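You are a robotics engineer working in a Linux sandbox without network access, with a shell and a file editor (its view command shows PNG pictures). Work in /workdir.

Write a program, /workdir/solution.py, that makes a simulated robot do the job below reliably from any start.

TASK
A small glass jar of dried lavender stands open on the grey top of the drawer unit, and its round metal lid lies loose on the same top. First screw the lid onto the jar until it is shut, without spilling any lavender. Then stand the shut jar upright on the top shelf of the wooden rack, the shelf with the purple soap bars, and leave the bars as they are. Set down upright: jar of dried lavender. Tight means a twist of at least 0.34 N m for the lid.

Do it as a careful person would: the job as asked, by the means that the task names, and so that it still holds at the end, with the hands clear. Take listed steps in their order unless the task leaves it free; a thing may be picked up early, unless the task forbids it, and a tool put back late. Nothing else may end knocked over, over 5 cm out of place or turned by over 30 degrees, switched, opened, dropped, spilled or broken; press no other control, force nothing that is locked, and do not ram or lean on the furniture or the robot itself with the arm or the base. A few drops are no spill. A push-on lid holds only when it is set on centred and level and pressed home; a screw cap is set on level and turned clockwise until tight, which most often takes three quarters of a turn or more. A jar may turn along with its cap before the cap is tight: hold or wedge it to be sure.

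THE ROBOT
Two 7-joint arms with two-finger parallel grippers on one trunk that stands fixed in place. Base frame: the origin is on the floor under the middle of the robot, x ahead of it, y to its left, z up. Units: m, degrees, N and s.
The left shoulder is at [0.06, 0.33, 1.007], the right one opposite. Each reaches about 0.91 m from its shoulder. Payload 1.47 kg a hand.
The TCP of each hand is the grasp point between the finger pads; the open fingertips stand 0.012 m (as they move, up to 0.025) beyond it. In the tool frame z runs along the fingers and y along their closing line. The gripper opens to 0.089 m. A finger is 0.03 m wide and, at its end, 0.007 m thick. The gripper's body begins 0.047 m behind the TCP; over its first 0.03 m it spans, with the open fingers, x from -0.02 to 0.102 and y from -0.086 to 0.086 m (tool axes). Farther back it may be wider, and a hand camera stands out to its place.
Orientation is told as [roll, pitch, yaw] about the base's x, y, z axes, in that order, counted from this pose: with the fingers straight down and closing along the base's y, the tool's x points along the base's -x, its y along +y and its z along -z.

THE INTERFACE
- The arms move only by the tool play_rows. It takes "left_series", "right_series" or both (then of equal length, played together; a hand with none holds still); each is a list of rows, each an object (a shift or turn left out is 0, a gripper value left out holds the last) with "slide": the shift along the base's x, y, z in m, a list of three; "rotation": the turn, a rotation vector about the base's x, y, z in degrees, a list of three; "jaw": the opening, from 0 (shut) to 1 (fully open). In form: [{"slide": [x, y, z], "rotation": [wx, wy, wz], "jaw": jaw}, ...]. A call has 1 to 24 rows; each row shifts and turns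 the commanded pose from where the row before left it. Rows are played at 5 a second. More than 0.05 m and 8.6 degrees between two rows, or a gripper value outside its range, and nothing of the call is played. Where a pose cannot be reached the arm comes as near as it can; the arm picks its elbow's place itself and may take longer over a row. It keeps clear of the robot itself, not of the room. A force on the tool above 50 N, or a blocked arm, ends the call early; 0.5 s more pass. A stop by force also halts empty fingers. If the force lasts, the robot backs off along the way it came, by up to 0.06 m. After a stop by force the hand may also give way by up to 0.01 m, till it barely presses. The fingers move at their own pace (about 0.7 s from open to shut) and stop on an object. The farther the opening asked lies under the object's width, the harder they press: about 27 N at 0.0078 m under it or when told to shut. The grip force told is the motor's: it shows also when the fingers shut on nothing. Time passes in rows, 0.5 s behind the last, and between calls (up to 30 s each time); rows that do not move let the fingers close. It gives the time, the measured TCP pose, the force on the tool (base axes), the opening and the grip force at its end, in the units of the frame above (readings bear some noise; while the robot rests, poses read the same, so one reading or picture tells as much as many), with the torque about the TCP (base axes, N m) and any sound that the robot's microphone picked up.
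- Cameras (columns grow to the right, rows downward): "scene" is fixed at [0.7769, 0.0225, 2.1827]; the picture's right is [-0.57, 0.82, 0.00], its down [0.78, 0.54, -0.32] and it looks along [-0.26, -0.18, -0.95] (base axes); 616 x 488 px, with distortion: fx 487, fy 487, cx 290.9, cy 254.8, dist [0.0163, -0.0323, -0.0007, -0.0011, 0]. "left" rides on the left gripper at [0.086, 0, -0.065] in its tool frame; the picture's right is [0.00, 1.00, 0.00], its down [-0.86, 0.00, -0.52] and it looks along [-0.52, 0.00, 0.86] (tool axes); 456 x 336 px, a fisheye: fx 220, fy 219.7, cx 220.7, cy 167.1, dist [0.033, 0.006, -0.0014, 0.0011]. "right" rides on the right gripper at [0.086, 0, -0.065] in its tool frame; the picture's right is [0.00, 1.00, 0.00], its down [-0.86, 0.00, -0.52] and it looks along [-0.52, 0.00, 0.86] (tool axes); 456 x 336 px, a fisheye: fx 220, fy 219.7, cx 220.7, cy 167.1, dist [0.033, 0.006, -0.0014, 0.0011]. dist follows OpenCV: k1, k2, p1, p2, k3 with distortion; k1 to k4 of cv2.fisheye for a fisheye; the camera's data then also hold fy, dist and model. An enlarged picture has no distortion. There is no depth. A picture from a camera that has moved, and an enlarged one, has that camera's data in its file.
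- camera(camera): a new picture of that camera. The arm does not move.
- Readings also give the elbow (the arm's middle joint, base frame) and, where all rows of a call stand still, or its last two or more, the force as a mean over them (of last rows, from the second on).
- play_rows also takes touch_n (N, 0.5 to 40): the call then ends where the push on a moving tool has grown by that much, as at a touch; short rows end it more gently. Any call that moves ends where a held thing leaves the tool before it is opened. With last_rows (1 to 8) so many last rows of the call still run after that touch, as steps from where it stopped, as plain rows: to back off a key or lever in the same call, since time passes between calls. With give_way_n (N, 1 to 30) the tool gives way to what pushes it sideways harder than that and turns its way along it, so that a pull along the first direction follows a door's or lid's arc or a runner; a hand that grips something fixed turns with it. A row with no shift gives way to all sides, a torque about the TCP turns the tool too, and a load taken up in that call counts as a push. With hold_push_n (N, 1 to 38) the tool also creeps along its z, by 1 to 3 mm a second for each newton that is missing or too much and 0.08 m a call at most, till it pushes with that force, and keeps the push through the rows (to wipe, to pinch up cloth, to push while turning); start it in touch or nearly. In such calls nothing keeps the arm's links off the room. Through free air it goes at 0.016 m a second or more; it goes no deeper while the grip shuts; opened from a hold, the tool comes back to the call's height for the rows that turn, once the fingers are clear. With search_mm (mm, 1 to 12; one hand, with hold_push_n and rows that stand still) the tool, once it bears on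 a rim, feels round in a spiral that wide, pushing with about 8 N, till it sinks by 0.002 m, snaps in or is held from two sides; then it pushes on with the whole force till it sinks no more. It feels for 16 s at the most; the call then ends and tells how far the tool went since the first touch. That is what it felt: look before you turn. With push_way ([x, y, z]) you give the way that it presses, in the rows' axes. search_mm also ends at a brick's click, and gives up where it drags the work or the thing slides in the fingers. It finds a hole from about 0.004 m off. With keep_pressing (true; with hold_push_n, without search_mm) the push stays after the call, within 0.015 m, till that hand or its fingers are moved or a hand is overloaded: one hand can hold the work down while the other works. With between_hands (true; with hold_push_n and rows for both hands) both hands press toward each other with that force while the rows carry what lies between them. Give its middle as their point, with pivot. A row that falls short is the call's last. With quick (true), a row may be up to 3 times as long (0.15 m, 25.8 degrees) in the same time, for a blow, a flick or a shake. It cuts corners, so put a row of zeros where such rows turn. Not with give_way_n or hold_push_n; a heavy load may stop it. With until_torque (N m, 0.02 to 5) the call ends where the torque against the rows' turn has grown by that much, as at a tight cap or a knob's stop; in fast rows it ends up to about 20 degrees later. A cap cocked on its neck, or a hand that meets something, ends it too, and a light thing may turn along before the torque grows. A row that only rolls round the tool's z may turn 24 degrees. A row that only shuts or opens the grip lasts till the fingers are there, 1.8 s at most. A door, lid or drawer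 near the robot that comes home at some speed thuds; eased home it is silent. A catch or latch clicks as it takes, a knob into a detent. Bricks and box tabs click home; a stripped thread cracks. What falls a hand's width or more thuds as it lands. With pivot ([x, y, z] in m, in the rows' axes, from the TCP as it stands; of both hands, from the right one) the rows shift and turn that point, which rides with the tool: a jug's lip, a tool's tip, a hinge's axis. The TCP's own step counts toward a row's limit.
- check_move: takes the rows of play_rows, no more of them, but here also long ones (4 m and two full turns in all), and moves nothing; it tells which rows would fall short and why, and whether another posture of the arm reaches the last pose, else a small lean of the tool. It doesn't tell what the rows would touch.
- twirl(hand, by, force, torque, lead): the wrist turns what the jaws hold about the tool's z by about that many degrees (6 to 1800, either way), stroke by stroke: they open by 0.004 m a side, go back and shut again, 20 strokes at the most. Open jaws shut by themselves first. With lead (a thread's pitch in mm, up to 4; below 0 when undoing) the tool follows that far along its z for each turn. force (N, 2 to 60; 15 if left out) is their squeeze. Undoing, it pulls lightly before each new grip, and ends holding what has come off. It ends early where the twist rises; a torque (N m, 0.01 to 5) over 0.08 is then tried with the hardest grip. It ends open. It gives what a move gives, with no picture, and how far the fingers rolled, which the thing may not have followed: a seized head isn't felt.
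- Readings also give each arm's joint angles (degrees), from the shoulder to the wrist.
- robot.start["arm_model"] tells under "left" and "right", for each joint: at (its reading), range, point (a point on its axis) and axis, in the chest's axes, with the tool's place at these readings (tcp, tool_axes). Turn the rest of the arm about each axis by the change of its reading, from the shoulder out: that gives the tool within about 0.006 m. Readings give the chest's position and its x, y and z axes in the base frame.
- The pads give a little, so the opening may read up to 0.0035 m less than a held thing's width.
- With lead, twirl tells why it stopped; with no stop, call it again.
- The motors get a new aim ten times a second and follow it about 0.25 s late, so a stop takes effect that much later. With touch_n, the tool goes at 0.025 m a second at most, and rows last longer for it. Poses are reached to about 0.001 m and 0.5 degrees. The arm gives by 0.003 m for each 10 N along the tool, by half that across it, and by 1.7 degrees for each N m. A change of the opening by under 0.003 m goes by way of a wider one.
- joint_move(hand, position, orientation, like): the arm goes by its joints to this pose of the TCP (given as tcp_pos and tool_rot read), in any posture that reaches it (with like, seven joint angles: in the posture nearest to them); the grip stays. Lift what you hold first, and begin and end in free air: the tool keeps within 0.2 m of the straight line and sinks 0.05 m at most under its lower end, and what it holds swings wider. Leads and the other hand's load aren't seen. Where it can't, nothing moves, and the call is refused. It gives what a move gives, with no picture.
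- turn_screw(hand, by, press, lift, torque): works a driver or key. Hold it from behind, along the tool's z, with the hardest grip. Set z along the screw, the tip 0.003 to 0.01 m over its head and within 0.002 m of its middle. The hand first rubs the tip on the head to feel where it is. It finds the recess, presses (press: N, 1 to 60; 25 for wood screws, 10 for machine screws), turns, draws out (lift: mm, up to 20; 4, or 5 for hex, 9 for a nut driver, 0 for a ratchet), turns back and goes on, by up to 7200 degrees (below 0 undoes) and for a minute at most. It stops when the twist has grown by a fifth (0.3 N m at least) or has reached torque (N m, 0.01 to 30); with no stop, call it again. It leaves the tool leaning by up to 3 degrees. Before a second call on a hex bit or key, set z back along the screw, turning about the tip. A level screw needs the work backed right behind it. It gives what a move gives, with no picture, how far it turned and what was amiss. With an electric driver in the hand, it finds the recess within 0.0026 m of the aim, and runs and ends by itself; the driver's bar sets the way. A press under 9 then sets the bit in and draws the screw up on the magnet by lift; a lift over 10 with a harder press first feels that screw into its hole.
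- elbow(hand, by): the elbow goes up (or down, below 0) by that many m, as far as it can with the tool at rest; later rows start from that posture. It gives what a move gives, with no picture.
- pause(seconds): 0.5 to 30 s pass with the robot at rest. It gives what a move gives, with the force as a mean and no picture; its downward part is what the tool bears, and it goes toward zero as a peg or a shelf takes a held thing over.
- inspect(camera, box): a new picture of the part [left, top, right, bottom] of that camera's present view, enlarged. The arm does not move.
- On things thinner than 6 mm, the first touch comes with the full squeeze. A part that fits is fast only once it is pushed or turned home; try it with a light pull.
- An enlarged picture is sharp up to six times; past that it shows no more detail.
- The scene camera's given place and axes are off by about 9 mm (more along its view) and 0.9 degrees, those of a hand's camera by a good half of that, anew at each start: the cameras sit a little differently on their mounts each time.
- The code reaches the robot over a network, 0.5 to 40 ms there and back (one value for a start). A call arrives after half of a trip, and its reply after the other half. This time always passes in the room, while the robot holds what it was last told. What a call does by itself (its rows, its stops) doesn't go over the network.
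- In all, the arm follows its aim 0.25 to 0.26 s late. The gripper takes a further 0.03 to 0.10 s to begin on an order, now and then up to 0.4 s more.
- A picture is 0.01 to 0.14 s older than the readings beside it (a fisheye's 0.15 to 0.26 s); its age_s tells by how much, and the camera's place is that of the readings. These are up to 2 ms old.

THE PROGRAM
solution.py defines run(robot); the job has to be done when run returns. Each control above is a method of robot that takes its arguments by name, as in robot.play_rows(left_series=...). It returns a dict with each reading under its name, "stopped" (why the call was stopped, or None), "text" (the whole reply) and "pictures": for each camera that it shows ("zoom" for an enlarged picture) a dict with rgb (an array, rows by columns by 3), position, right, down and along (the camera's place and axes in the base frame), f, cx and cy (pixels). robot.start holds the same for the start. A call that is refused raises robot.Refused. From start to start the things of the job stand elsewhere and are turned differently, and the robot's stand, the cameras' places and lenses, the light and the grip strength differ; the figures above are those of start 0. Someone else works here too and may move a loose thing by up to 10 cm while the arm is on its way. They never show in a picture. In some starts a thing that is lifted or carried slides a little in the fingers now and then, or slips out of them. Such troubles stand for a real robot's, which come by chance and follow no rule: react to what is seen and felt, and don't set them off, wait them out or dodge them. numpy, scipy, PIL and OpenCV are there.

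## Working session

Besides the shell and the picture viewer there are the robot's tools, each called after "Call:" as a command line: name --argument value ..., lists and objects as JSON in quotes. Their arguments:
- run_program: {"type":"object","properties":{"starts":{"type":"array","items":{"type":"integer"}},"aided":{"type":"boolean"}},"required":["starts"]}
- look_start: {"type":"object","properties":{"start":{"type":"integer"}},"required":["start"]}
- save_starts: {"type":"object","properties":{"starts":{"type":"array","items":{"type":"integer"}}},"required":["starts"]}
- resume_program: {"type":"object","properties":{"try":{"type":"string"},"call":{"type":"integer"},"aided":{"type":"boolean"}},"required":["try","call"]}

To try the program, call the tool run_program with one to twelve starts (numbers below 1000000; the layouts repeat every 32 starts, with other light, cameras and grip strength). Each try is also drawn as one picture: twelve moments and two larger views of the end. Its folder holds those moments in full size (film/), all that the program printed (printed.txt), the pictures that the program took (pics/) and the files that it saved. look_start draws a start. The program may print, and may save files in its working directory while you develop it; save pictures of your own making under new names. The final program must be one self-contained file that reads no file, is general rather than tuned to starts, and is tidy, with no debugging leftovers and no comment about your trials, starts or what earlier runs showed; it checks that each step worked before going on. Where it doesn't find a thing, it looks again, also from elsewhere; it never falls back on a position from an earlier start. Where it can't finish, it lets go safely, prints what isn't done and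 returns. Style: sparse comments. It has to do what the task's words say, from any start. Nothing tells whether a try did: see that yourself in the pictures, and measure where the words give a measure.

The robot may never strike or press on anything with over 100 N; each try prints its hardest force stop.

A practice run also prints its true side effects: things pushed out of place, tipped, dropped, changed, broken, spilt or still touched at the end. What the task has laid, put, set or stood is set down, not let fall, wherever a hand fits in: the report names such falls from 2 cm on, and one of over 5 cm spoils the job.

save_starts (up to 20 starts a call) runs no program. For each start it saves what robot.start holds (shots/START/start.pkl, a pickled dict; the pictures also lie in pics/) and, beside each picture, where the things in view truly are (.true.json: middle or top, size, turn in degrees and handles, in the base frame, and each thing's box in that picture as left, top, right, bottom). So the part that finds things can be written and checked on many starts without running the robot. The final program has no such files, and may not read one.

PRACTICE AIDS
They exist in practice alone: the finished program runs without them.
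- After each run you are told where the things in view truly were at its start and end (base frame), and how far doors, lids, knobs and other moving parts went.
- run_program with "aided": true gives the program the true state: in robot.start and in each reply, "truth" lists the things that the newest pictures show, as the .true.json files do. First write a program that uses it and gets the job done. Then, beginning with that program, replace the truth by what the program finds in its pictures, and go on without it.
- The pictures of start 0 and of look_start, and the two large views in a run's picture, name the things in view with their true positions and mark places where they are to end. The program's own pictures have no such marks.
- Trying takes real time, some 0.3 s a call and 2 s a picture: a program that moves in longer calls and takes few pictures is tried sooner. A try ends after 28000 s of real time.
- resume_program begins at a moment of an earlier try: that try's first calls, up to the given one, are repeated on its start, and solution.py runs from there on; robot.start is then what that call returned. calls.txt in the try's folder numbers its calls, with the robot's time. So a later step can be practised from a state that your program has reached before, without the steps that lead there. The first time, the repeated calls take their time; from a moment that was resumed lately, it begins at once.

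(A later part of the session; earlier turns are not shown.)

Call:
run_program --starts '[426,427,428,429,430,431,432,433,434,435,436]' --aided false

```text
start 426: the program ran to its end; ended at 221 s after 155 calls; force stops 0; side effects: none; picture: runs/040_start426/film.png
truly, at the start (base frame, m): jar of lavender middle [0.502, 0.13, 0.946], turned 84.0 degrees; top shelf of the curing rack top [0.69, -0.325, 1.25], turned -90.0 degrees; lavender soap bar middle [0.502, -0.36, 1.281], turned -95.0 degrees; lavender soap bar middle [0.573, -0.361, 1.281], turned -90.0 degrees; charcoal swirl soap bar middle [0.506, -0.358, 1.031], turned -91.0 degrees; charcoal swirl soap bar middle [0.5, -0.247, 1.031], turned -92.0 degrees; charcoal swirl soap bar middle [0.58, -0.36, 1.031], turned -85.0 degrees; charcoal swirl soap bar middle [0.572, -0.247, 1.031], turned -84.0 degrees; lavender soap bar middle [0.647, -0.254, 1.281], turned -95.0 degrees; round charcoal soap middle [0.519, 0.306, 0.912], turned -20.0 degrees; round charcoal soap middle [0.519, 0.39, 0.912], turned -90.0 degrees; charcoal swirl soap bar middle [0.649, -0.254, 1.031], turned -87.0 degrees; lavender soap bar middle [0.73, -0.36, 1.281], turned -90.0 degrees; lavender soap bar middle [0.726, -0.253, 1.281], turned -93.0 degrees; round charcoal soap middle [0.599, 0.298, 0.912], turned 120.0 degrees; round charcoal soap middle [0.599, 0.382, 0.912], turned 50.0 degrees
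truly, at the end (base frame, m): jar of lavender middle [0.559, -0.233, 1.296], turned 40.0 degrees; top shelf of the curing rack top [0.69, -0.325, 1.25], turned -90.0 degrees; lid middle [0.559, -0.233, 1.339], turned 36.0 degrees; lavender soap bar middle [0.502, -0.36, 1.281], turned -95.0 degrees; lavender soap bar middle [0.573, -0.361, 1.281], turned -90.0 degrees; lavender soap bar middle [0.647, -0.254, 1.281], turned -95.0 degrees; lavender soap bar middle [0.726, -0.253, 1.281], turned -93.0 degrees; lavender soap bar middle [0.73, -0.36, 1.281], turned -90.0 degrees; lavender soap bar middle [0.795, -0.25, 1.281], turned -88.0 degrees; round charcoal soap middle [0.519, 0.306, 0.912], turned -20.0 degrees; round charcoal soap middle [0.519, 0.39, 0.912], turned -90.0 degrees; charcoal swirl soap bar middle [0.5, -0.247, 1.031], turned -92.0 degrees; lavender soap bar middle [0.81, -0.36, 1.28], turned -90.0 degrees; charcoal swirl soap bar middle [0.572, -0.247, 1.031], turned -84.0 degrees; charcoal swirl soap bar middle [0.506, -0.358, 1.031], turned -91.0 degrees; charcoal swirl soap bar middle [0.58, -0.36, 1.031], turned -85.0 degrees
truly, parts that move: top base unit drawer slides from 0 (shut) to 475 (open) mm: 0 at the start, 0 to 0 on the way, 0 at the end; second base unit drawer slides from 0 (shut) to 475 (open) mm: 0 at the start, 0 to 0 on the way, 0 at the end
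Done: the lid is tight (0.48 N m) and the jar stands on the top shelf.

start 427: the program ran to its end; ended at 213 s after 149 calls; force stops 0; side effects: none; picture: runs/040_start427/film.png
truly, at the start (base frame, m): jar of lavender middle [0.508, 0.181, 0.946], turned -92.0 degrees; top shelf of the curing rack top [0.74, -0.325, 1.25], turned -90.0 degrees; lavender soap bar middle [0.552, -0.36, 1.281], turned -95.0 degrees; lavender soap bar middle [0.623, -0.361, 1.281], turned -90.0 degrees; charcoal swirl soap bar middle [0.556, -0.358, 1.031], turned -91.0 degrees; charcoal swirl soap bar middle [0.55, -0.247, 1.031], turned -92.0 degrees; charcoal swirl soap bar middle [0.63, -0.36, 1.031], turned -85.0 degrees; charcoal swirl soap bar middle [0.622, -0.247, 1.031], turned -84.0 degrees; lavender soap bar middle [0.697, -0.254, 1.281], turned -95.0 degrees; round charcoal soap middle [0.54, 0.321, 0.912], turned -20.0 degrees; round charcoal soap middle [0.54, 0.405, 0.912], turned -90.0 degrees; charcoal swirl soap bar middle [0.699, -0.254, 1.031], turned -87.0 degrees; round charcoal soap middle [0.62, 0.313, 0.912], turned 120.0 degrees; round charcoal soap middle [0.62, 0.397, 0.912], turned 50.0 degrees
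truly, at the end (base frame, m): jar of lavender middle [0.606, -0.232, 1.296], turned -130.0 degrees; top shelf of the curing rack top [0.74, -0.325, 1.25], turned -90.0 degrees; lid middle [0.606, -0.232, 1.339], turned 31.0 degrees; lavender soap bar middle [0.552, -0.36, 1.281], turned -95.0 degrees; lavender soap bar middle [0.623, -0.361, 1.281], turned -90.0 degrees; lavender soap bar middle [0.697, -0.254, 1.281], turned -95.0 degrees; lavender soap bar middle [0.776, -0.253, 1.281], turned -93.0 degrees; lavender soap bar middle [0.78, -0.36, 1.281], turned -90.0 degrees; lavender soap bar middle [0.845, -0.25, 1.281], turned -88.0 degrees; round charcoal soap middle [0.54, 0.321, 0.912], turned -20.0 degrees; charcoal swirl soap bar middle [0.55, -0.247, 1.031], turned -92.0 degrees; round charcoal soap middle [0.54, 0.405, 0.912], turned -90.0 degrees; lavender soap bar middle [0.86, -0.36, 1.28], turned -90.0 degrees; charcoal swirl soap bar middle [0.622, -0.247, 1.031], turned -84.0 degrees; charcoal swirl soap bar middle [0.556, -0.358, 1.031], turned -91.0 degrees; charcoal swirl soap bar middle [0.63, -0.36, 1.031], turned -85.0 degrees
truly, parts that move: top base unit drawer slides from 0 (shut) to 475 (open) mm: 0 at the start, 0 to 0 on the way, 0 at the end; second base unit drawer slides from 0 (shut) to 475 (open) mm: 0 at the start, 0 to 0 on the way, 0 at the end
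Done: the lid is tight (0.54 N m) and the jar stands on the top shelf.

start 428: the program ran to its end; ended at 435 s after 297 calls; force stops 0; side effects: none; picture: runs/040_start428/film.png
truly, at the start (base frame, m): jar of lavender middle [0.445, 0.111, 0.946], turned -39.0 degrees; top shelf of the curing rack top [0.69, -0.325, 1.25], turned -90.0 degrees; lavender soap bar middle [0.502, -0.36, 1.281], turned -95.0 degrees; lavender soap bar middle [0.573, -0.361, 1.281], turned -90.0 degrees; charcoal swirl soap bar middle [0.506, -0.358, 1.031], turned -91.0 degrees; charcoal swirl soap bar middle [0.5, -0.247, 1.031], turned -92.0 degrees; charcoal swirl soap bar middle [0.58, -0.36, 1.031], turned -85.0 degrees; charcoal swirl soap bar middle [0.572, -0.247, 1.031], turned -84.0 degrees; lavender soap bar middle [0.647, -0.254, 1.281], turned -95.0 degrees; round charcoal soap middle [0.49, 0.364, 0.912], turned -90.0 degrees; round charcoal soap middle [0.49, 0.28, 0.912], turned -20.0 degrees; charcoal swirl soap bar middle [0.649, -0.254, 1.031], turned -87.0 degrees; round charcoal soap middle [0.57, 0.356, 0.912], turned 50.0 degrees; round charcoal soap middle [0.57, 0.272, 0.912], turned 120.0 degrees; lavender soap bar middle [0.73, -0.36, 1.281], turned -90.0 degrees; lavender soap bar middle [0.726, -0.253, 1.281], turned -93.0 degrees
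truly, at the end (base frame, m): jar of lavender middle [0.549, -0.24, 1.296], turned -95.0 degrees; top shelf of the curing rack top [0.69, -0.325, 1.25], turned -90.0 degrees; lid middle [0.549, -0.24, 1.339], turned -18.0 degrees; lavender soap bar middle [0.502, -0.36, 1.281], turned -95.0 degrees; lavender soap bar middle [0.573, -0.361, 1.281], turned -90.0 degrees; lavender soap bar middle [0.647, -0.254, 1.281], turned -95.0 degrees; lavender soap bar middle [0.726, -0.253, 1.281], turned -93.0 degrees; lavender soap bar middle [0.73, -0.36, 1.281], turned -90.0 degrees; round charcoal soap middle [0.49, 0.364, 0.912], turned -90.0 degrees; round charcoal soap middle [0.49, 0.28, 0.912], turned -20.0 degrees; lavender soap bar middle [0.795, -0.25, 1.281], turned -88.0 degrees; charcoal swirl soap bar middle [0.5, -0.247, 1.031], turned -92.0 degrees; round charcoal soap middle [0.57, 0.356, 0.912], turned 50.0 degrees; charcoal swirl soap bar middle [0.572, -0.247, 1.031], turned -84.0 degrees; lavender soap bar middle [0.81, -0.36, 1.28], turned -90.0 degrees; charcoal swirl soap bar middle [0.506, -0.358, 1.031], turned -91.0 degrees
truly, parts that move: top base unit drawer slides from 0 (shut) to 475 (open) mm: 0 at the start, 0 to 0 on the way, 0 at the end; second base unit drawer slides from 0 (shut) to 475 (open) mm: 0 at the start, 0 to 0 on the way, 0 at the end
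Setback: the left hand was stopped: stopped in row 9 (left hand): the held thing left the tool; the commanded pose is now the measured one.
Setback: the right hand has no good hold of the jar.
Setback: the right hand was stopped: stopped in row 11 (right hand): the held thing left the tool; the commanded pose is now the measured one.
Done: the lid is tight (0.53 N m) and the jar stands on the top shelf.

start 429: the program ran to its end; ended at 234 s after 157 calls; force stops 0; side effects: none; picture: runs/040_start429/film.png
truly, at the start (base frame, m): jar of lavender middle [0.664, 0.182, 0.946], turned -138.0 degrees; top shelf of the curing rack top [0.69, -0.325, 1.25], turned -90.0 degrees; lavender soap bar middle [0.502, -0.36, 1.281], turned -95.0 degrees; lavender soap bar middle [0.573, -0.361, 1.281], turned -90.0 degrees; charcoal swirl soap bar middle [0.506, -0.358, 1.031], turned -91.0 degrees; charcoal swirl soap bar middle [0.5, -0.247, 1.031], turned -92.0 degrees; charcoal swirl soap bar middle [0.58, -0.36, 1.031], turned -85.0 degrees; charcoal swirl soap bar middle [0.572, -0.247, 1.031], turned -84.0 degrees; lavender soap bar middle [0.647, -0.254, 1.281], turned -95.0 degrees; round charcoal soap middle [0.49, 0.346, 0.912], turned -20.0 degrees; round charcoal soap middle [0.49, 0.43, 0.912], turned -90.0 degrees; charcoal swirl soap bar middle [0.649, -0.254, 1.031], turned -87.0 degrees; round charcoal soap middle [0.57, 0.338, 0.912], turned 120.0 degrees; lavender soap bar middle [0.73, -0.36, 1.281], turned -90.0 degrees; lavender soap bar middle [0.726, -0.253, 1.281], turned -93.0 degrees; round charcoal soap middle [0.57, 0.422, 0.912], turned 50.0 degrees
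truly, at the end (base frame, m): jar of lavender middle [0.552, -0.244, 1.296], turned 175.0 degrees; top shelf of the curing rack top [0.69, -0.325, 1.25], turned -90.0 degrees; lid middle [0.552, -0.244, 1.339], turned 29.0 degrees; lavender soap bar middle [0.502, -0.36, 1.281], turned -95.0 degrees; lavender soap bar middle [0.573, -0.361, 1.281], turned -90.0 degrees; lavender soap bar middle [0.647, -0.254, 1.281], turned -95.0 degrees; lavender soap bar middle [0.726, -0.253, 1.281], turned -93.0 degrees; lavender soap bar middle [0.73, -0.36, 1.281], turned -90.0 degrees; round charcoal soap middle [0.49, 0.346, 0.912], turned -20.0 degrees; lavender soap bar middle [0.795, -0.25, 1.281], turned -88.0 degrees; round charcoal soap middle [0.49, 0.43, 0.912], turned -90.0 degrees; charcoal swirl soap bar middle [0.5, -0.247, 1.031], turned -92.0 degrees; lavender soap bar middle [0.81, -0.36, 1.28], turned -90.0 degrees; charcoal swirl soap bar middle [0.572, -0.247, 1.031], turned -84.0 degrees; round charcoal soap middle [0.57, 0.338, 0.912], turned 120.0 degrees; charcoal swirl soap bar middle [0.506, -0.358, 1.031], turned -91.0 degrees
truly, parts that move: top base unit drawer slides from 0 (shut) to 475 (open) mm: 0 at the start, 0 to 0 on the way, 0 at the end; second base unit drawer slides from 0 (shut) to 475 (open) mm: 0 at the start, 0 to 0 on the way, 0 at the end
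Done: the lid is tight (0.55 N m) and the jar stands on the top shelf.

start 430: the program ran to its end; ended at 232 s after 162 calls; force stops 0; side effects: none; picture: runs/040_start430/film.png
truly, at the start (base frame, m): jar of lavender middle [0.548, 0.209, 0.946], turned -48.0 degrees; top shelf of the curing rack top [0.74, -0.325, 1.25], turned -90.0 degrees; lavender soap bar middle [0.552, -0.36, 1.281], turned -95.0 degrees; lavender soap bar middle [0.623, -0.361, 1.281], turned -90.0 degrees; charcoal swirl soap bar middle [0.556, -0.358, 1.031], turned -91.0 degrees; charcoal swirl soap bar middle [0.55, -0.247, 1.031], turned -92.0 degrees; charcoal swirl soap bar middle [0.63, -0.36, 1.031], turned -85.0 degrees; charcoal swirl soap bar middle [0.622, -0.247, 1.031], turned -84.0 degrees; lavender soap bar middle [0.697, -0.254, 1.281], turned -95.0 degrees; round charcoal soap middle [0.54, 0.332, 0.912], turned -20.0 degrees; round charcoal soap middle [0.54, 0.416, 0.912], turned -90.0 degrees; charcoal swirl soap bar middle [0.699, -0.254, 1.031], turned -87.0 degrees; round charcoal soap middle [0.62, 0.324, 0.912], turned 120.0 degrees; round charcoal soap middle [0.62, 0.408, 0.912], turned 50.0 degrees
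truly, at the end (base frame, m): jar of lavender middle [0.603, -0.226, 1.296], turned -91.0 degrees; top shelf of the curing rack top [0.74, -0.325, 1.25], turned -90.0 degrees; lid middle [0.603, -0.226, 1.339], turned 26.0 degrees; lavender soap bar middle [0.552, -0.36, 1.281], turned -95.0 degrees; lavender soap bar middle [0.623, -0.361, 1.281], turned -90.0 degrees; lavender soap bar middle [0.697, -0.254, 1.281], turned -95.0 degrees; lavender soap bar middle [0.776, -0.253, 1.281], turned -93.0 degrees; lavender soap bar middle [0.78, -0.36, 1.281], turned -90.0 degrees; lavender soap bar middle [0.845, -0.25, 1.281], turned -88.0 degrees; round charcoal soap middle [0.54, 0.332, 0.912], turned -20.0 degrees; charcoal swirl soap bar middle [0.55, -0.247, 1.031], turned -92.0 degrees; round charcoal soap middle [0.54, 0.416, 0.912], turned -90.0 degrees; lavender soap bar middle [0.86, -0.36, 1.28], turned -90.0 degrees; charcoal swirl soap bar middle [0.622, -0.247, 1.031], turned -84.0 degrees; charcoal swirl soap bar middle [0.556, -0.358, 1.031], turned -91.0 degrees; charcoal swirl soap bar middle [0.63, -0.36, 1.031], turned -85.0 degrees
truly, parts that move: top base unit drawer slides from 0 (shut) to 475 (open) mm: 0 at the start, 0 to 0 on the way, 0 at the end; second base unit drawer slides from 0 (shut) to 475 (open) mm: 0 at the start, 0 to 0 on the way, 0 at the end
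Done: the lid is tight (0.54 N m) and the jar stands on the top shelf.

start 431: the program ran to its end; ended at 338 s after 236 calls; force stops 0; side effects: none; picture: runs/040_start431/film.png
truly, at the start (base frame, m): jar of lavender middle [0.635, 0.196, 0.946], turned 79.0 degrees; top shelf of the curing rack top [0.69, -0.325, 1.25], turned -90.0 degrees; lavender soap bar middle [0.502, -0.36, 1.281], turned -95.0 degrees; lavender soap bar middle [0.573, -0.361, 1.281], turned -90.0 degrees; charcoal swirl soap bar middle [0.506, -0.358, 1.031], turned -91.0 degrees; charcoal swirl soap bar middle [0.5, -0.247, 1.031], turned -92.0 degrees; charcoal swirl soap bar middle [0.58, -0.36, 1.031], turned -85.0 degrees; charcoal swirl soap bar middle [0.572, -0.247, 1.031], turned -84.0 degrees; lavender soap bar middle [0.647, -0.254, 1.281], turned -95.0 degrees; round charcoal soap middle [0.49, 0.359, 0.912], turned -20.0 degrees; round charcoal soap middle [0.49, 0.443, 0.912], turned -90.0 degrees; charcoal swirl soap bar middle [0.649, -0.254, 1.031], turned -87.0 degrees; round charcoal soap middle [0.57, 0.351, 0.912], turned 120.0 degrees; lavender soap bar middle [0.73, -0.36, 1.281], turned -90.0 degrees; lavender soap bar middle [0.726, -0.253, 1.281], turned -93.0 degrees; round charcoal soap middle [0.57, 0.435, 0.912], turned 50.0 degrees
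truly, at the end (base frame, m): jar of lavender middle [0.56, -0.233, 1.296], turned 26.0 degrees; top shelf of the curing rack top [0.69, -0.325, 1.25], turned -90.0 degrees; lid middle [0.56, -0.233, 1.339], turned 22.0 degrees; lavender soap bar middle [0.502, -0.36, 1.281], turned -95.0 degrees; lavender soap bar middle [0.573, -0.361, 1.281], turned -90.0 degrees; lavender soap bar middle [0.647, -0.254, 1.281], turned -95.0 degrees; lavender soap bar middle [0.726, -0.253, 1.281], turned -93.0 degrees; lavender soap bar middle [0.73, -0.36, 1.281], turned -90.0 degrees; lavender soap bar middle [0.795, -0.25, 1.281], turned -88.0 degrees; round charcoal soap middle [0.49, 0.359, 0.912], turned -20.0 degrees; round charcoal soap middle [0.49, 0.443, 0.912], turned -90.0 degrees; charcoal swirl soap bar middle [0.5, -0.247, 1.031], turned -92.0 degrees; lavender soap bar middle [0.81, -0.36, 1.28], turned -90.0 degrees; charcoal swirl soap bar middle [0.572, -0.247, 1.031], turned -84.0 degrees; round charcoal soap middle [0.57, 0.351, 0.912], turned 120.0 degrees; round charcoal soap middle [0.57, 0.435, 0.912], turned 50.0 degrees
truly, parts that move: top base unit drawer slides from 0 (shut) to 475 (open) mm: 0 at the start, 0 to 0 on the way, 0 at the end; second base unit drawer slides from 0 (shut) to 475 (open) mm: 0 at the start, 0 to 0 on the way, 0 at the end
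Setback: the right hand was stopped: stopped in row 19 (right hand): the held thing left the tool; the commanded pose is now the measured one.
Setback: the right hand was stopped: stopped in row 13 (right hand): the held thing left the tool; the commanded pose is now the measured one.
Done: the lid is tight (0.47 N m) and the jar stands on the top shelf.

start 432: the program ran to its end; ended at 244 s after 162 calls; force stops 0; side effects: none; picture: runs/040_start432/film.png
truly, at the start (base frame, m): jar of lavender middle [0.752, 0.156, 0.946], turned 81.0 degrees; top shelf of the curing rack top [0.69, -0.325, 1.25], turned -90.0 degrees; lavender soap bar middle [0.502, -0.36, 1.281], turned -95.0 degrees; lavender soap bar middle [0.573, -0.361, 1.281], turned -90.0 degrees; charcoal swirl soap bar middle [0.506, -0.358, 1.031], turned -91.0 degrees; charcoal swirl soap bar middle [0.5, -0.247, 1.031], turned -92.0 degrees; charcoal swirl soap bar middle [0.58, -0.36, 1.031], turned -85.0 degrees; charcoal swirl soap bar middle [0.572, -0.247, 1.031], turned -84.0 degrees; lavender soap bar middle [0.647, -0.254, 1.281], turned -95.0 degrees; round charcoal soap middle [0.49, 0.35, 0.912], turned -20.0 degrees; round charcoal soap middle [0.49, 0.434, 0.912], turned -90.0 degrees; charcoal swirl soap bar middle [0.649, -0.254, 1.031], turned -87.0 degrees; round charcoal soap middle [0.57, 0.342, 0.912], turned 120.0 degrees; lavender soap bar middle [0.73, -0.36, 1.281], turned -90.0 degrees; lavender soap bar middle [0.726, -0.253, 1.281], turned -93.0 degrees; round charcoal soap middle [0.57, 0.426, 0.912], turned 50.0 degrees
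truly, at the end (base frame, m): jar of lavender middle [0.558, -0.233, 1.296], turned 36.0 degrees; top shelf of the curing rack top [0.69, -0.325, 1.25], turned -90.0 degrees; lid middle [0.558, -0.233, 1.339], turned 32.0 degrees; lavender soap bar middle [0.502, -0.36, 1.281], turned -95.0 degrees; lavender soap bar middle [0.573, -0.361, 1.281], turned -90.0 degrees; lavender soap bar middle [0.647, -0.254, 1.281], turned -95.0 degrees; lavender soap bar middle [0.726, -0.253, 1.281], turned -93.0 degrees; lavender soap bar middle [0.73, -0.36, 1.281], turned -90.0 degrees; lavender soap bar middle [0.795, -0.25, 1.281], turned -88.0 degrees; round charcoal soap middle [0.49, 0.35, 0.912], turned -20.0 degrees; round charcoal soap middle [0.49, 0.434, 0.912], turned -90.0 degrees; charcoal swirl soap bar middle [0.5, -0.247, 1.031], turned -92.0 degrees; lavender soap bar middle [0.81, -0.36, 1.28], turned -90.0 degrees; charcoal swirl soap bar middle [0.572, -0.247, 1.031], turned -84.0 degrees; round charcoal soap middle [0.57, 0.342, 0.912], turned 120.0 degrees; charcoal swirl soap bar middle [0.506, -0.358, 1.031], turned -91.0 degrees
truly, parts that move: top base unit drawer slides from 0 (shut) to 475 (open) mm: 0 at the start, 0 to 0 on the way, 0 at the end; second base unit drawer slides from 0 (shut) to 475 (open) mm: 0 at the start, 0 to 0 on the way, 0 at the end
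Done: the lid is tight (0.47 N m) and the jar stands on the top shelf.

start 433: the program ran to its end; ended at 325 s after 220 calls; force stops 0; side effects: none; picture: runs/040_start433/film.png
truly, at the start (base frame, m): jar of lavender middle [0.623, 0.094, 0.946], turned 78.0 degrees; top shelf of the curing rack top [0.69, -0.325, 1.25], turned -90.0 degrees; lavender soap bar middle [0.502, -0.36, 1.281], turned -95.0 degrees; lavender soap bar middle [0.573, -0.361, 1.281], turned -90.0 degrees; charcoal swirl soap bar middle [0.506, -0.358, 1.031], turned -91.0 degrees; charcoal swirl soap bar middle [0.5, -0.247, 1.031], turned -92.0 degrees; charcoal swirl soap bar middle [0.58, -0.36, 1.031], turned -85.0 degrees; charcoal swirl soap bar middle [0.572, -0.247, 1.031], turned -84.0 degrees; lavender soap bar middle [0.647, -0.254, 1.281], turned -95.0 degrees; round charcoal soap middle [0.49, 0.354, 0.912], turned -90.0 degrees; round charcoal soap middle [0.49, 0.27, 0.912], turned -20.0 degrees; charcoal swirl soap bar middle [0.649, -0.254, 1.031], turned -87.0 degrees; round charcoal soap middle [0.57, 0.346, 0.912], turned 50.0 degrees; round charcoal soap middle [0.57, 0.262, 0.912], turned 120.0 degrees; lavender soap bar middle [0.73, -0.36, 1.281], turned -90.0 degrees; lavender soap bar middle [0.726, -0.253, 1.281], turned -93.0 degrees
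truly, at the end (base frame, m): jar of lavender middle [0.553, -0.235, 1.296], turned 26.0 degrees; top shelf of the curing rack top [0.69, -0.325, 1.25], turned -90.0 degrees; lid middle [0.553, -0.235, 1.339], turned 20.0 degrees; lavender soap bar middle [0.502, -0.36, 1.281], turned -95.0 degrees; lavender soap bar middle [0.573, -0.361, 1.281], turned -90.0 degrees; lavender soap bar middle [0.647, -0.254, 1.281], turned -95.0 degrees; lavender soap bar middle [0.726, -0.253, 1.281], turned -93.0 degrees; lavender soap bar middle [0.73, -0.36, 1.281], turned -90.0 degrees; round charcoal soap middle [0.49, 0.354, 0.912], turned -90.0 degrees; round charcoal soap middle [0.49, 0.27, 0.912], turned -20.0 degrees; lavender soap bar middle [0.795, -0.25, 1.281], turned -88.0 degrees; charcoal swirl soap bar middle [0.5, -0.247, 1.031], turned -92.0 degrees; round charcoal soap middle [0.57, 0.346, 0.912], turned 50.0 degrees; lavender soap bar middle [0.81, -0.36, 1.28], turned -90.0 degrees; charcoal swirl soap bar middle [0.572, -0.247, 1.031], turned -84.0 degrees; round charcoal soap middle [0.57, 0.262, 0.912], turned 120.0 degrees
truly, parts that move: top base unit drawer slides from 0 (shut) to 475 (open) mm: 0 at the start, 0 to 0 on the way, 0 at the end; second base unit drawer slides from 0 (shut) to 475 (open) mm: 0 at the start, 0 to 0 on the way, 0 at the end
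Setback: the right hand has no good hold of the jar.
Setback: the right hand was stopped: stopped in row 12 (right hand): the held thing left the tool; the commanded pose is now the measured one.
Done: the lid is tight (0.51 N m) and the jar stands on the top shelf.

start 434: the program ran to its end; ended at 233 s after 170 calls; force stops 0; side effects: none; picture: runs/040_start434/film.png
truly, at the start (base frame, m): jar of lavender middle [0.485, 0.079, 0.946], turned 7.0 degrees; top shelf of the curing rack top [0.74, -0.325, 1.25], turned -90.0 degrees; lavender soap bar middle [0.552, -0.36, 1.281], turned -95.0 degrees; lavender soap bar middle [0.623, -0.361, 1.281], turned -90.0 degrees; charcoal swirl soap bar middle [0.556, -0.358, 1.031], turned -91.0 degrees; charcoal swirl soap bar middle [0.55, -0.247, 1.031], turned -92.0 degrees; charcoal swirl soap bar middle [0.63, -0.36, 1.031], turned -85.0 degrees; charcoal swirl soap bar middle [0.622, -0.247, 1.031], turned -84.0 degrees; round charcoal soap middle [0.524, 0.306, 0.912], turned -20.0 degrees; round charcoal soap middle [0.524, 0.39, 0.912], turned -90.0 degrees; lavender soap bar middle [0.697, -0.254, 1.281], turned -95.0 degrees; round charcoal soap middle [0.604, 0.298, 0.912], turned 120.0 degrees; round charcoal soap middle [0.604, 0.382, 0.912], turned 50.0 degrees; charcoal swirl soap bar middle [0.699, -0.254, 1.031], turned -87.0 degrees
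truly, at the end (base frame, m): jar of lavender middle [0.603, -0.235, 1.296], turned -29.0 degrees; top shelf of the curing rack top [0.74, -0.325, 1.25], turned -90.0 degrees; lid middle [0.603, -0.235, 1.339], turned 27.0 degrees; lavender soap bar middle [0.552, -0.36, 1.281], turned -95.0 degrees; lavender soap bar middle [0.623, -0.361, 1.281], turned -90.0 degrees; lavender soap bar middle [0.697, -0.254, 1.281], turned -95.0 degrees; lavender soap bar middle [0.776, -0.253, 1.281], turned -93.0 degrees; lavender soap bar middle [0.78, -0.36, 1.281], turned -90.0 degrees; lavender soap bar middle [0.845, -0.25, 1.281], turned -88.0 degrees; round charcoal soap middle [0.524, 0.306, 0.912], turned -20.0 degrees; round charcoal soap middle [0.524, 0.39, 0.912], turned -90.0 degrees; charcoal swirl soap bar middle [0.55, -0.247, 1.031], turned -92.0 degrees; lavender soap bar middle [0.86, -0.36, 1.28], turned -90.0 degrees; charcoal swirl soap bar middle [0.622, -0.247, 1.031], turned -84.0 degrees; charcoal swirl soap bar middle [0.556, -0.358, 1.031], turned -91.0 degrees; charcoal swirl soap bar middle [0.63, -0.36, 1.031], turned -85.0 degrees
truly, parts that move: top base unit drawer slides from 0 (shut) to 475 (open) mm: 0 at the start, 0 to 0 on the way, 0 at the end; second base unit drawer slides from 0 (shut) to 475 (open) mm: 0 at the start, 0 to 0 on the way, 0 at the end
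Done: the lid is tight (0.60 N m) and the jar stands on the top shelf.

start 435: the program ran to its end; ended at 224 s after 161 calls; force stops 0; side effects: none; picture: runs/040_start435/film.png
truly, at the start (base frame, m): jar of lavender middle [0.488, 0.072, 0.946], turned 52.0 degrees; top shelf of the curing rack top [0.74, -0.325, 1.25], turned -90.0 degrees; lavender soap bar middle [0.552, -0.36, 1.281], turned -95.0 degrees; lavender soap bar middle [0.623, -0.361, 1.281], turned -90.0 degrees; charcoal swirl soap bar middle [0.556, -0.358, 1.031], turned -91.0 degrees; charcoal swirl soap bar middle [0.55, -0.247, 1.031], turned -92.0 degrees; charcoal swirl soap bar middle [0.63, -0.36, 1.031], turned -85.0 degrees; charcoal swirl soap bar middle [0.622, -0.247, 1.031], turned -84.0 degrees; lavender soap bar middle [0.697, -0.254, 1.281], turned -95.0 degrees; round charcoal soap middle [0.54, 0.366, 0.912], turned -90.0 degrees; round charcoal soap middle [0.54, 0.282, 0.912], turned -20.0 degrees; charcoal swirl soap bar middle [0.699, -0.254, 1.031], turned -87.0 degrees; round charcoal soap middle [0.62, 0.358, 0.912], turned 50.0 degrees; round charcoal soap middle [0.62, 0.274, 0.912], turned 120.0 degrees
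truly, at the end (base frame, m): jar of lavender middle [0.605, -0.229, 1.296], turned 18.0 degrees; top shelf of the curing rack top [0.74, -0.325, 1.25], turned -90.0 degrees; lid middle [0.605, -0.229, 1.339], turned 32.0 degrees; lavender soap bar middle [0.552, -0.36, 1.281], turned -95.0 degrees; lavender soap bar middle [0.623, -0.361, 1.281], turned -90.0 degrees; lavender soap bar middle [0.697, -0.254, 1.281], turned -95.0 degrees; lavender soap bar middle [0.776, -0.253, 1.281], turned -93.0 degrees; lavender soap bar middle [0.78, -0.36, 1.281], turned -90.0 degrees; lavender soap bar middle [0.845, -0.25, 1.281], turned -88.0 degrees; round charcoal soap middle [0.54, 0.366, 0.912], turned -90.0 degrees; round charcoal soap middle [0.54, 0.282, 0.912], turned -20.0 degrees; charcoal swirl soap bar middle [0.55, -0.247, 1.031], turned -92.0 degrees; lavender soap bar middle [0.86, -0.36, 1.28], turned -90.0 degrees; charcoal swirl soap bar middle [0.622, -0.247, 1.031], turned -84.0 degrees; charcoal swirl soap bar middle [0.556, -0.358, 1.031], turned -91.0 degrees; charcoal swirl soap bar middle [0.63, -0.36, 1.031], turned -85.0 degrees
truly, parts that move: top base unit drawer slides from 0 (shut) to 475 (open) mm: 0 at the start, 0 to 0 on the way, 0 at the end; second base unit drawer slides from 0 (shut) to 475 (open) mm: 0 at the start, 0 to 0 on the way, 0 at the end
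Done: the lid is tight (0.52 N m) and the jar stands on the top shelf.

start 436: the program ran to its end; ended at 260 s after 180 calls; force stops 0; side effects: none; picture: runs/040_start436/film.png
truly, at the start (base frame, m): jar of lavender middle [0.486, 0.1, 0.946], turned -120.0 degrees; top shelf of the curing rack top [0.69, -0.325, 1.25], turned -90.0 degrees; lavender soap bar middle [0.502, -0.36, 1.281], turned -95.0 degrees; lavender soap bar middle [0.573, -0.361, 1.281], turned -90.0 degrees; charcoal swirl soap bar middle [0.506, -0.358, 1.031], turned -91.0 degrees; charcoal swirl soap bar middle [0.5, -0.247, 1.031], turned -92.0 degrees; charcoal swirl soap bar middle [0.58, -0.36, 1.031], turned -85.0 degrees; charcoal swirl soap bar middle [0.572, -0.247, 1.031], turned -84.0 degrees; lavender soap bar middle [0.647, -0.254, 1.281], turned -95.0 degrees; round charcoal soap middle [0.49, 0.346, 0.912], turned -90.0 degrees; round charcoal soap middle [0.49, 0.262, 0.912], turned -20.0 degrees; charcoal swirl soap bar middle [0.649, -0.254, 1.031], turned -87.0 degrees; round charcoal soap middle [0.57, 0.338, 0.912], turned 50.0 degrees; round charcoal soap middle [0.57, 0.254, 0.912], turned 120.0 degrees; lavender soap bar middle [0.73, -0.36, 1.281], turned -90.0 degrees; lavender soap bar middle [0.726, -0.253, 1.281], turned -93.0 degrees
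truly, at the end (base frame, m): jar of lavender middle [0.558, -0.232, 1.296], turned -153.0 degrees; top shelf of the curing rack top [0.69, -0.325, 1.25], turned -90.0 degrees; lid middle [0.558, -0.232, 1.339], turned 44.0 degrees; lavender soap bar middle [0.502, -0.36, 1.281], turned -95.0 degrees; lavender soap bar middle [0.573, -0.361, 1.281], turned -90.0 degrees; lavender soap bar middle [0.647, -0.254, 1.281], turned -95.0 degrees; lavender soap bar middle [0.726, -0.253, 1.281], turned -93.0 degrees; lavender soap bar middle [0.73, -0.36, 1.281], turned -90.0 degrees; lavender soap bar middle [0.795, -0.25, 1.281], turned -88.0 degrees; round charcoal soap middle [0.49, 0.346, 0.912], turned -90.0 degrees; round charcoal soap middle [0.49, 0.262, 0.912], turned -20.0 degrees; charcoal swirl soap bar middle [0.5, -0.247, 1.031], turned -92.0 degrees; lavender soap bar middle [0.81, -0.36, 1.28], turned -90.0 degrees; charcoal swirl soap bar middle [0.572, -0.247, 1.031], turned -84.0 degrees; round charcoal soap middle [0.57, 0.338, 0.912], turned 50.0 degrees; charcoal swirl soap bar middle [0.506, -0.358, 1.031], turned -91.0 degrees
truly, parts that move: top base unit drawer slides from 0 (shut) to 475 (open) mm: 0 at the start, 0 to 0 on the way, 0 at the end; second base unit drawer slides from 0 (shut) to 475 (open) mm: 0 at the start, 0 to 0 on the way, 0 at the end
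Setback: the right hand was stopped: stopped in row 17 (right hand): the held thing left the tool; the commanded pose is now the measured one.
Done: the lid is tight (0.52 N m) and the jar stands on the top shelf.
```

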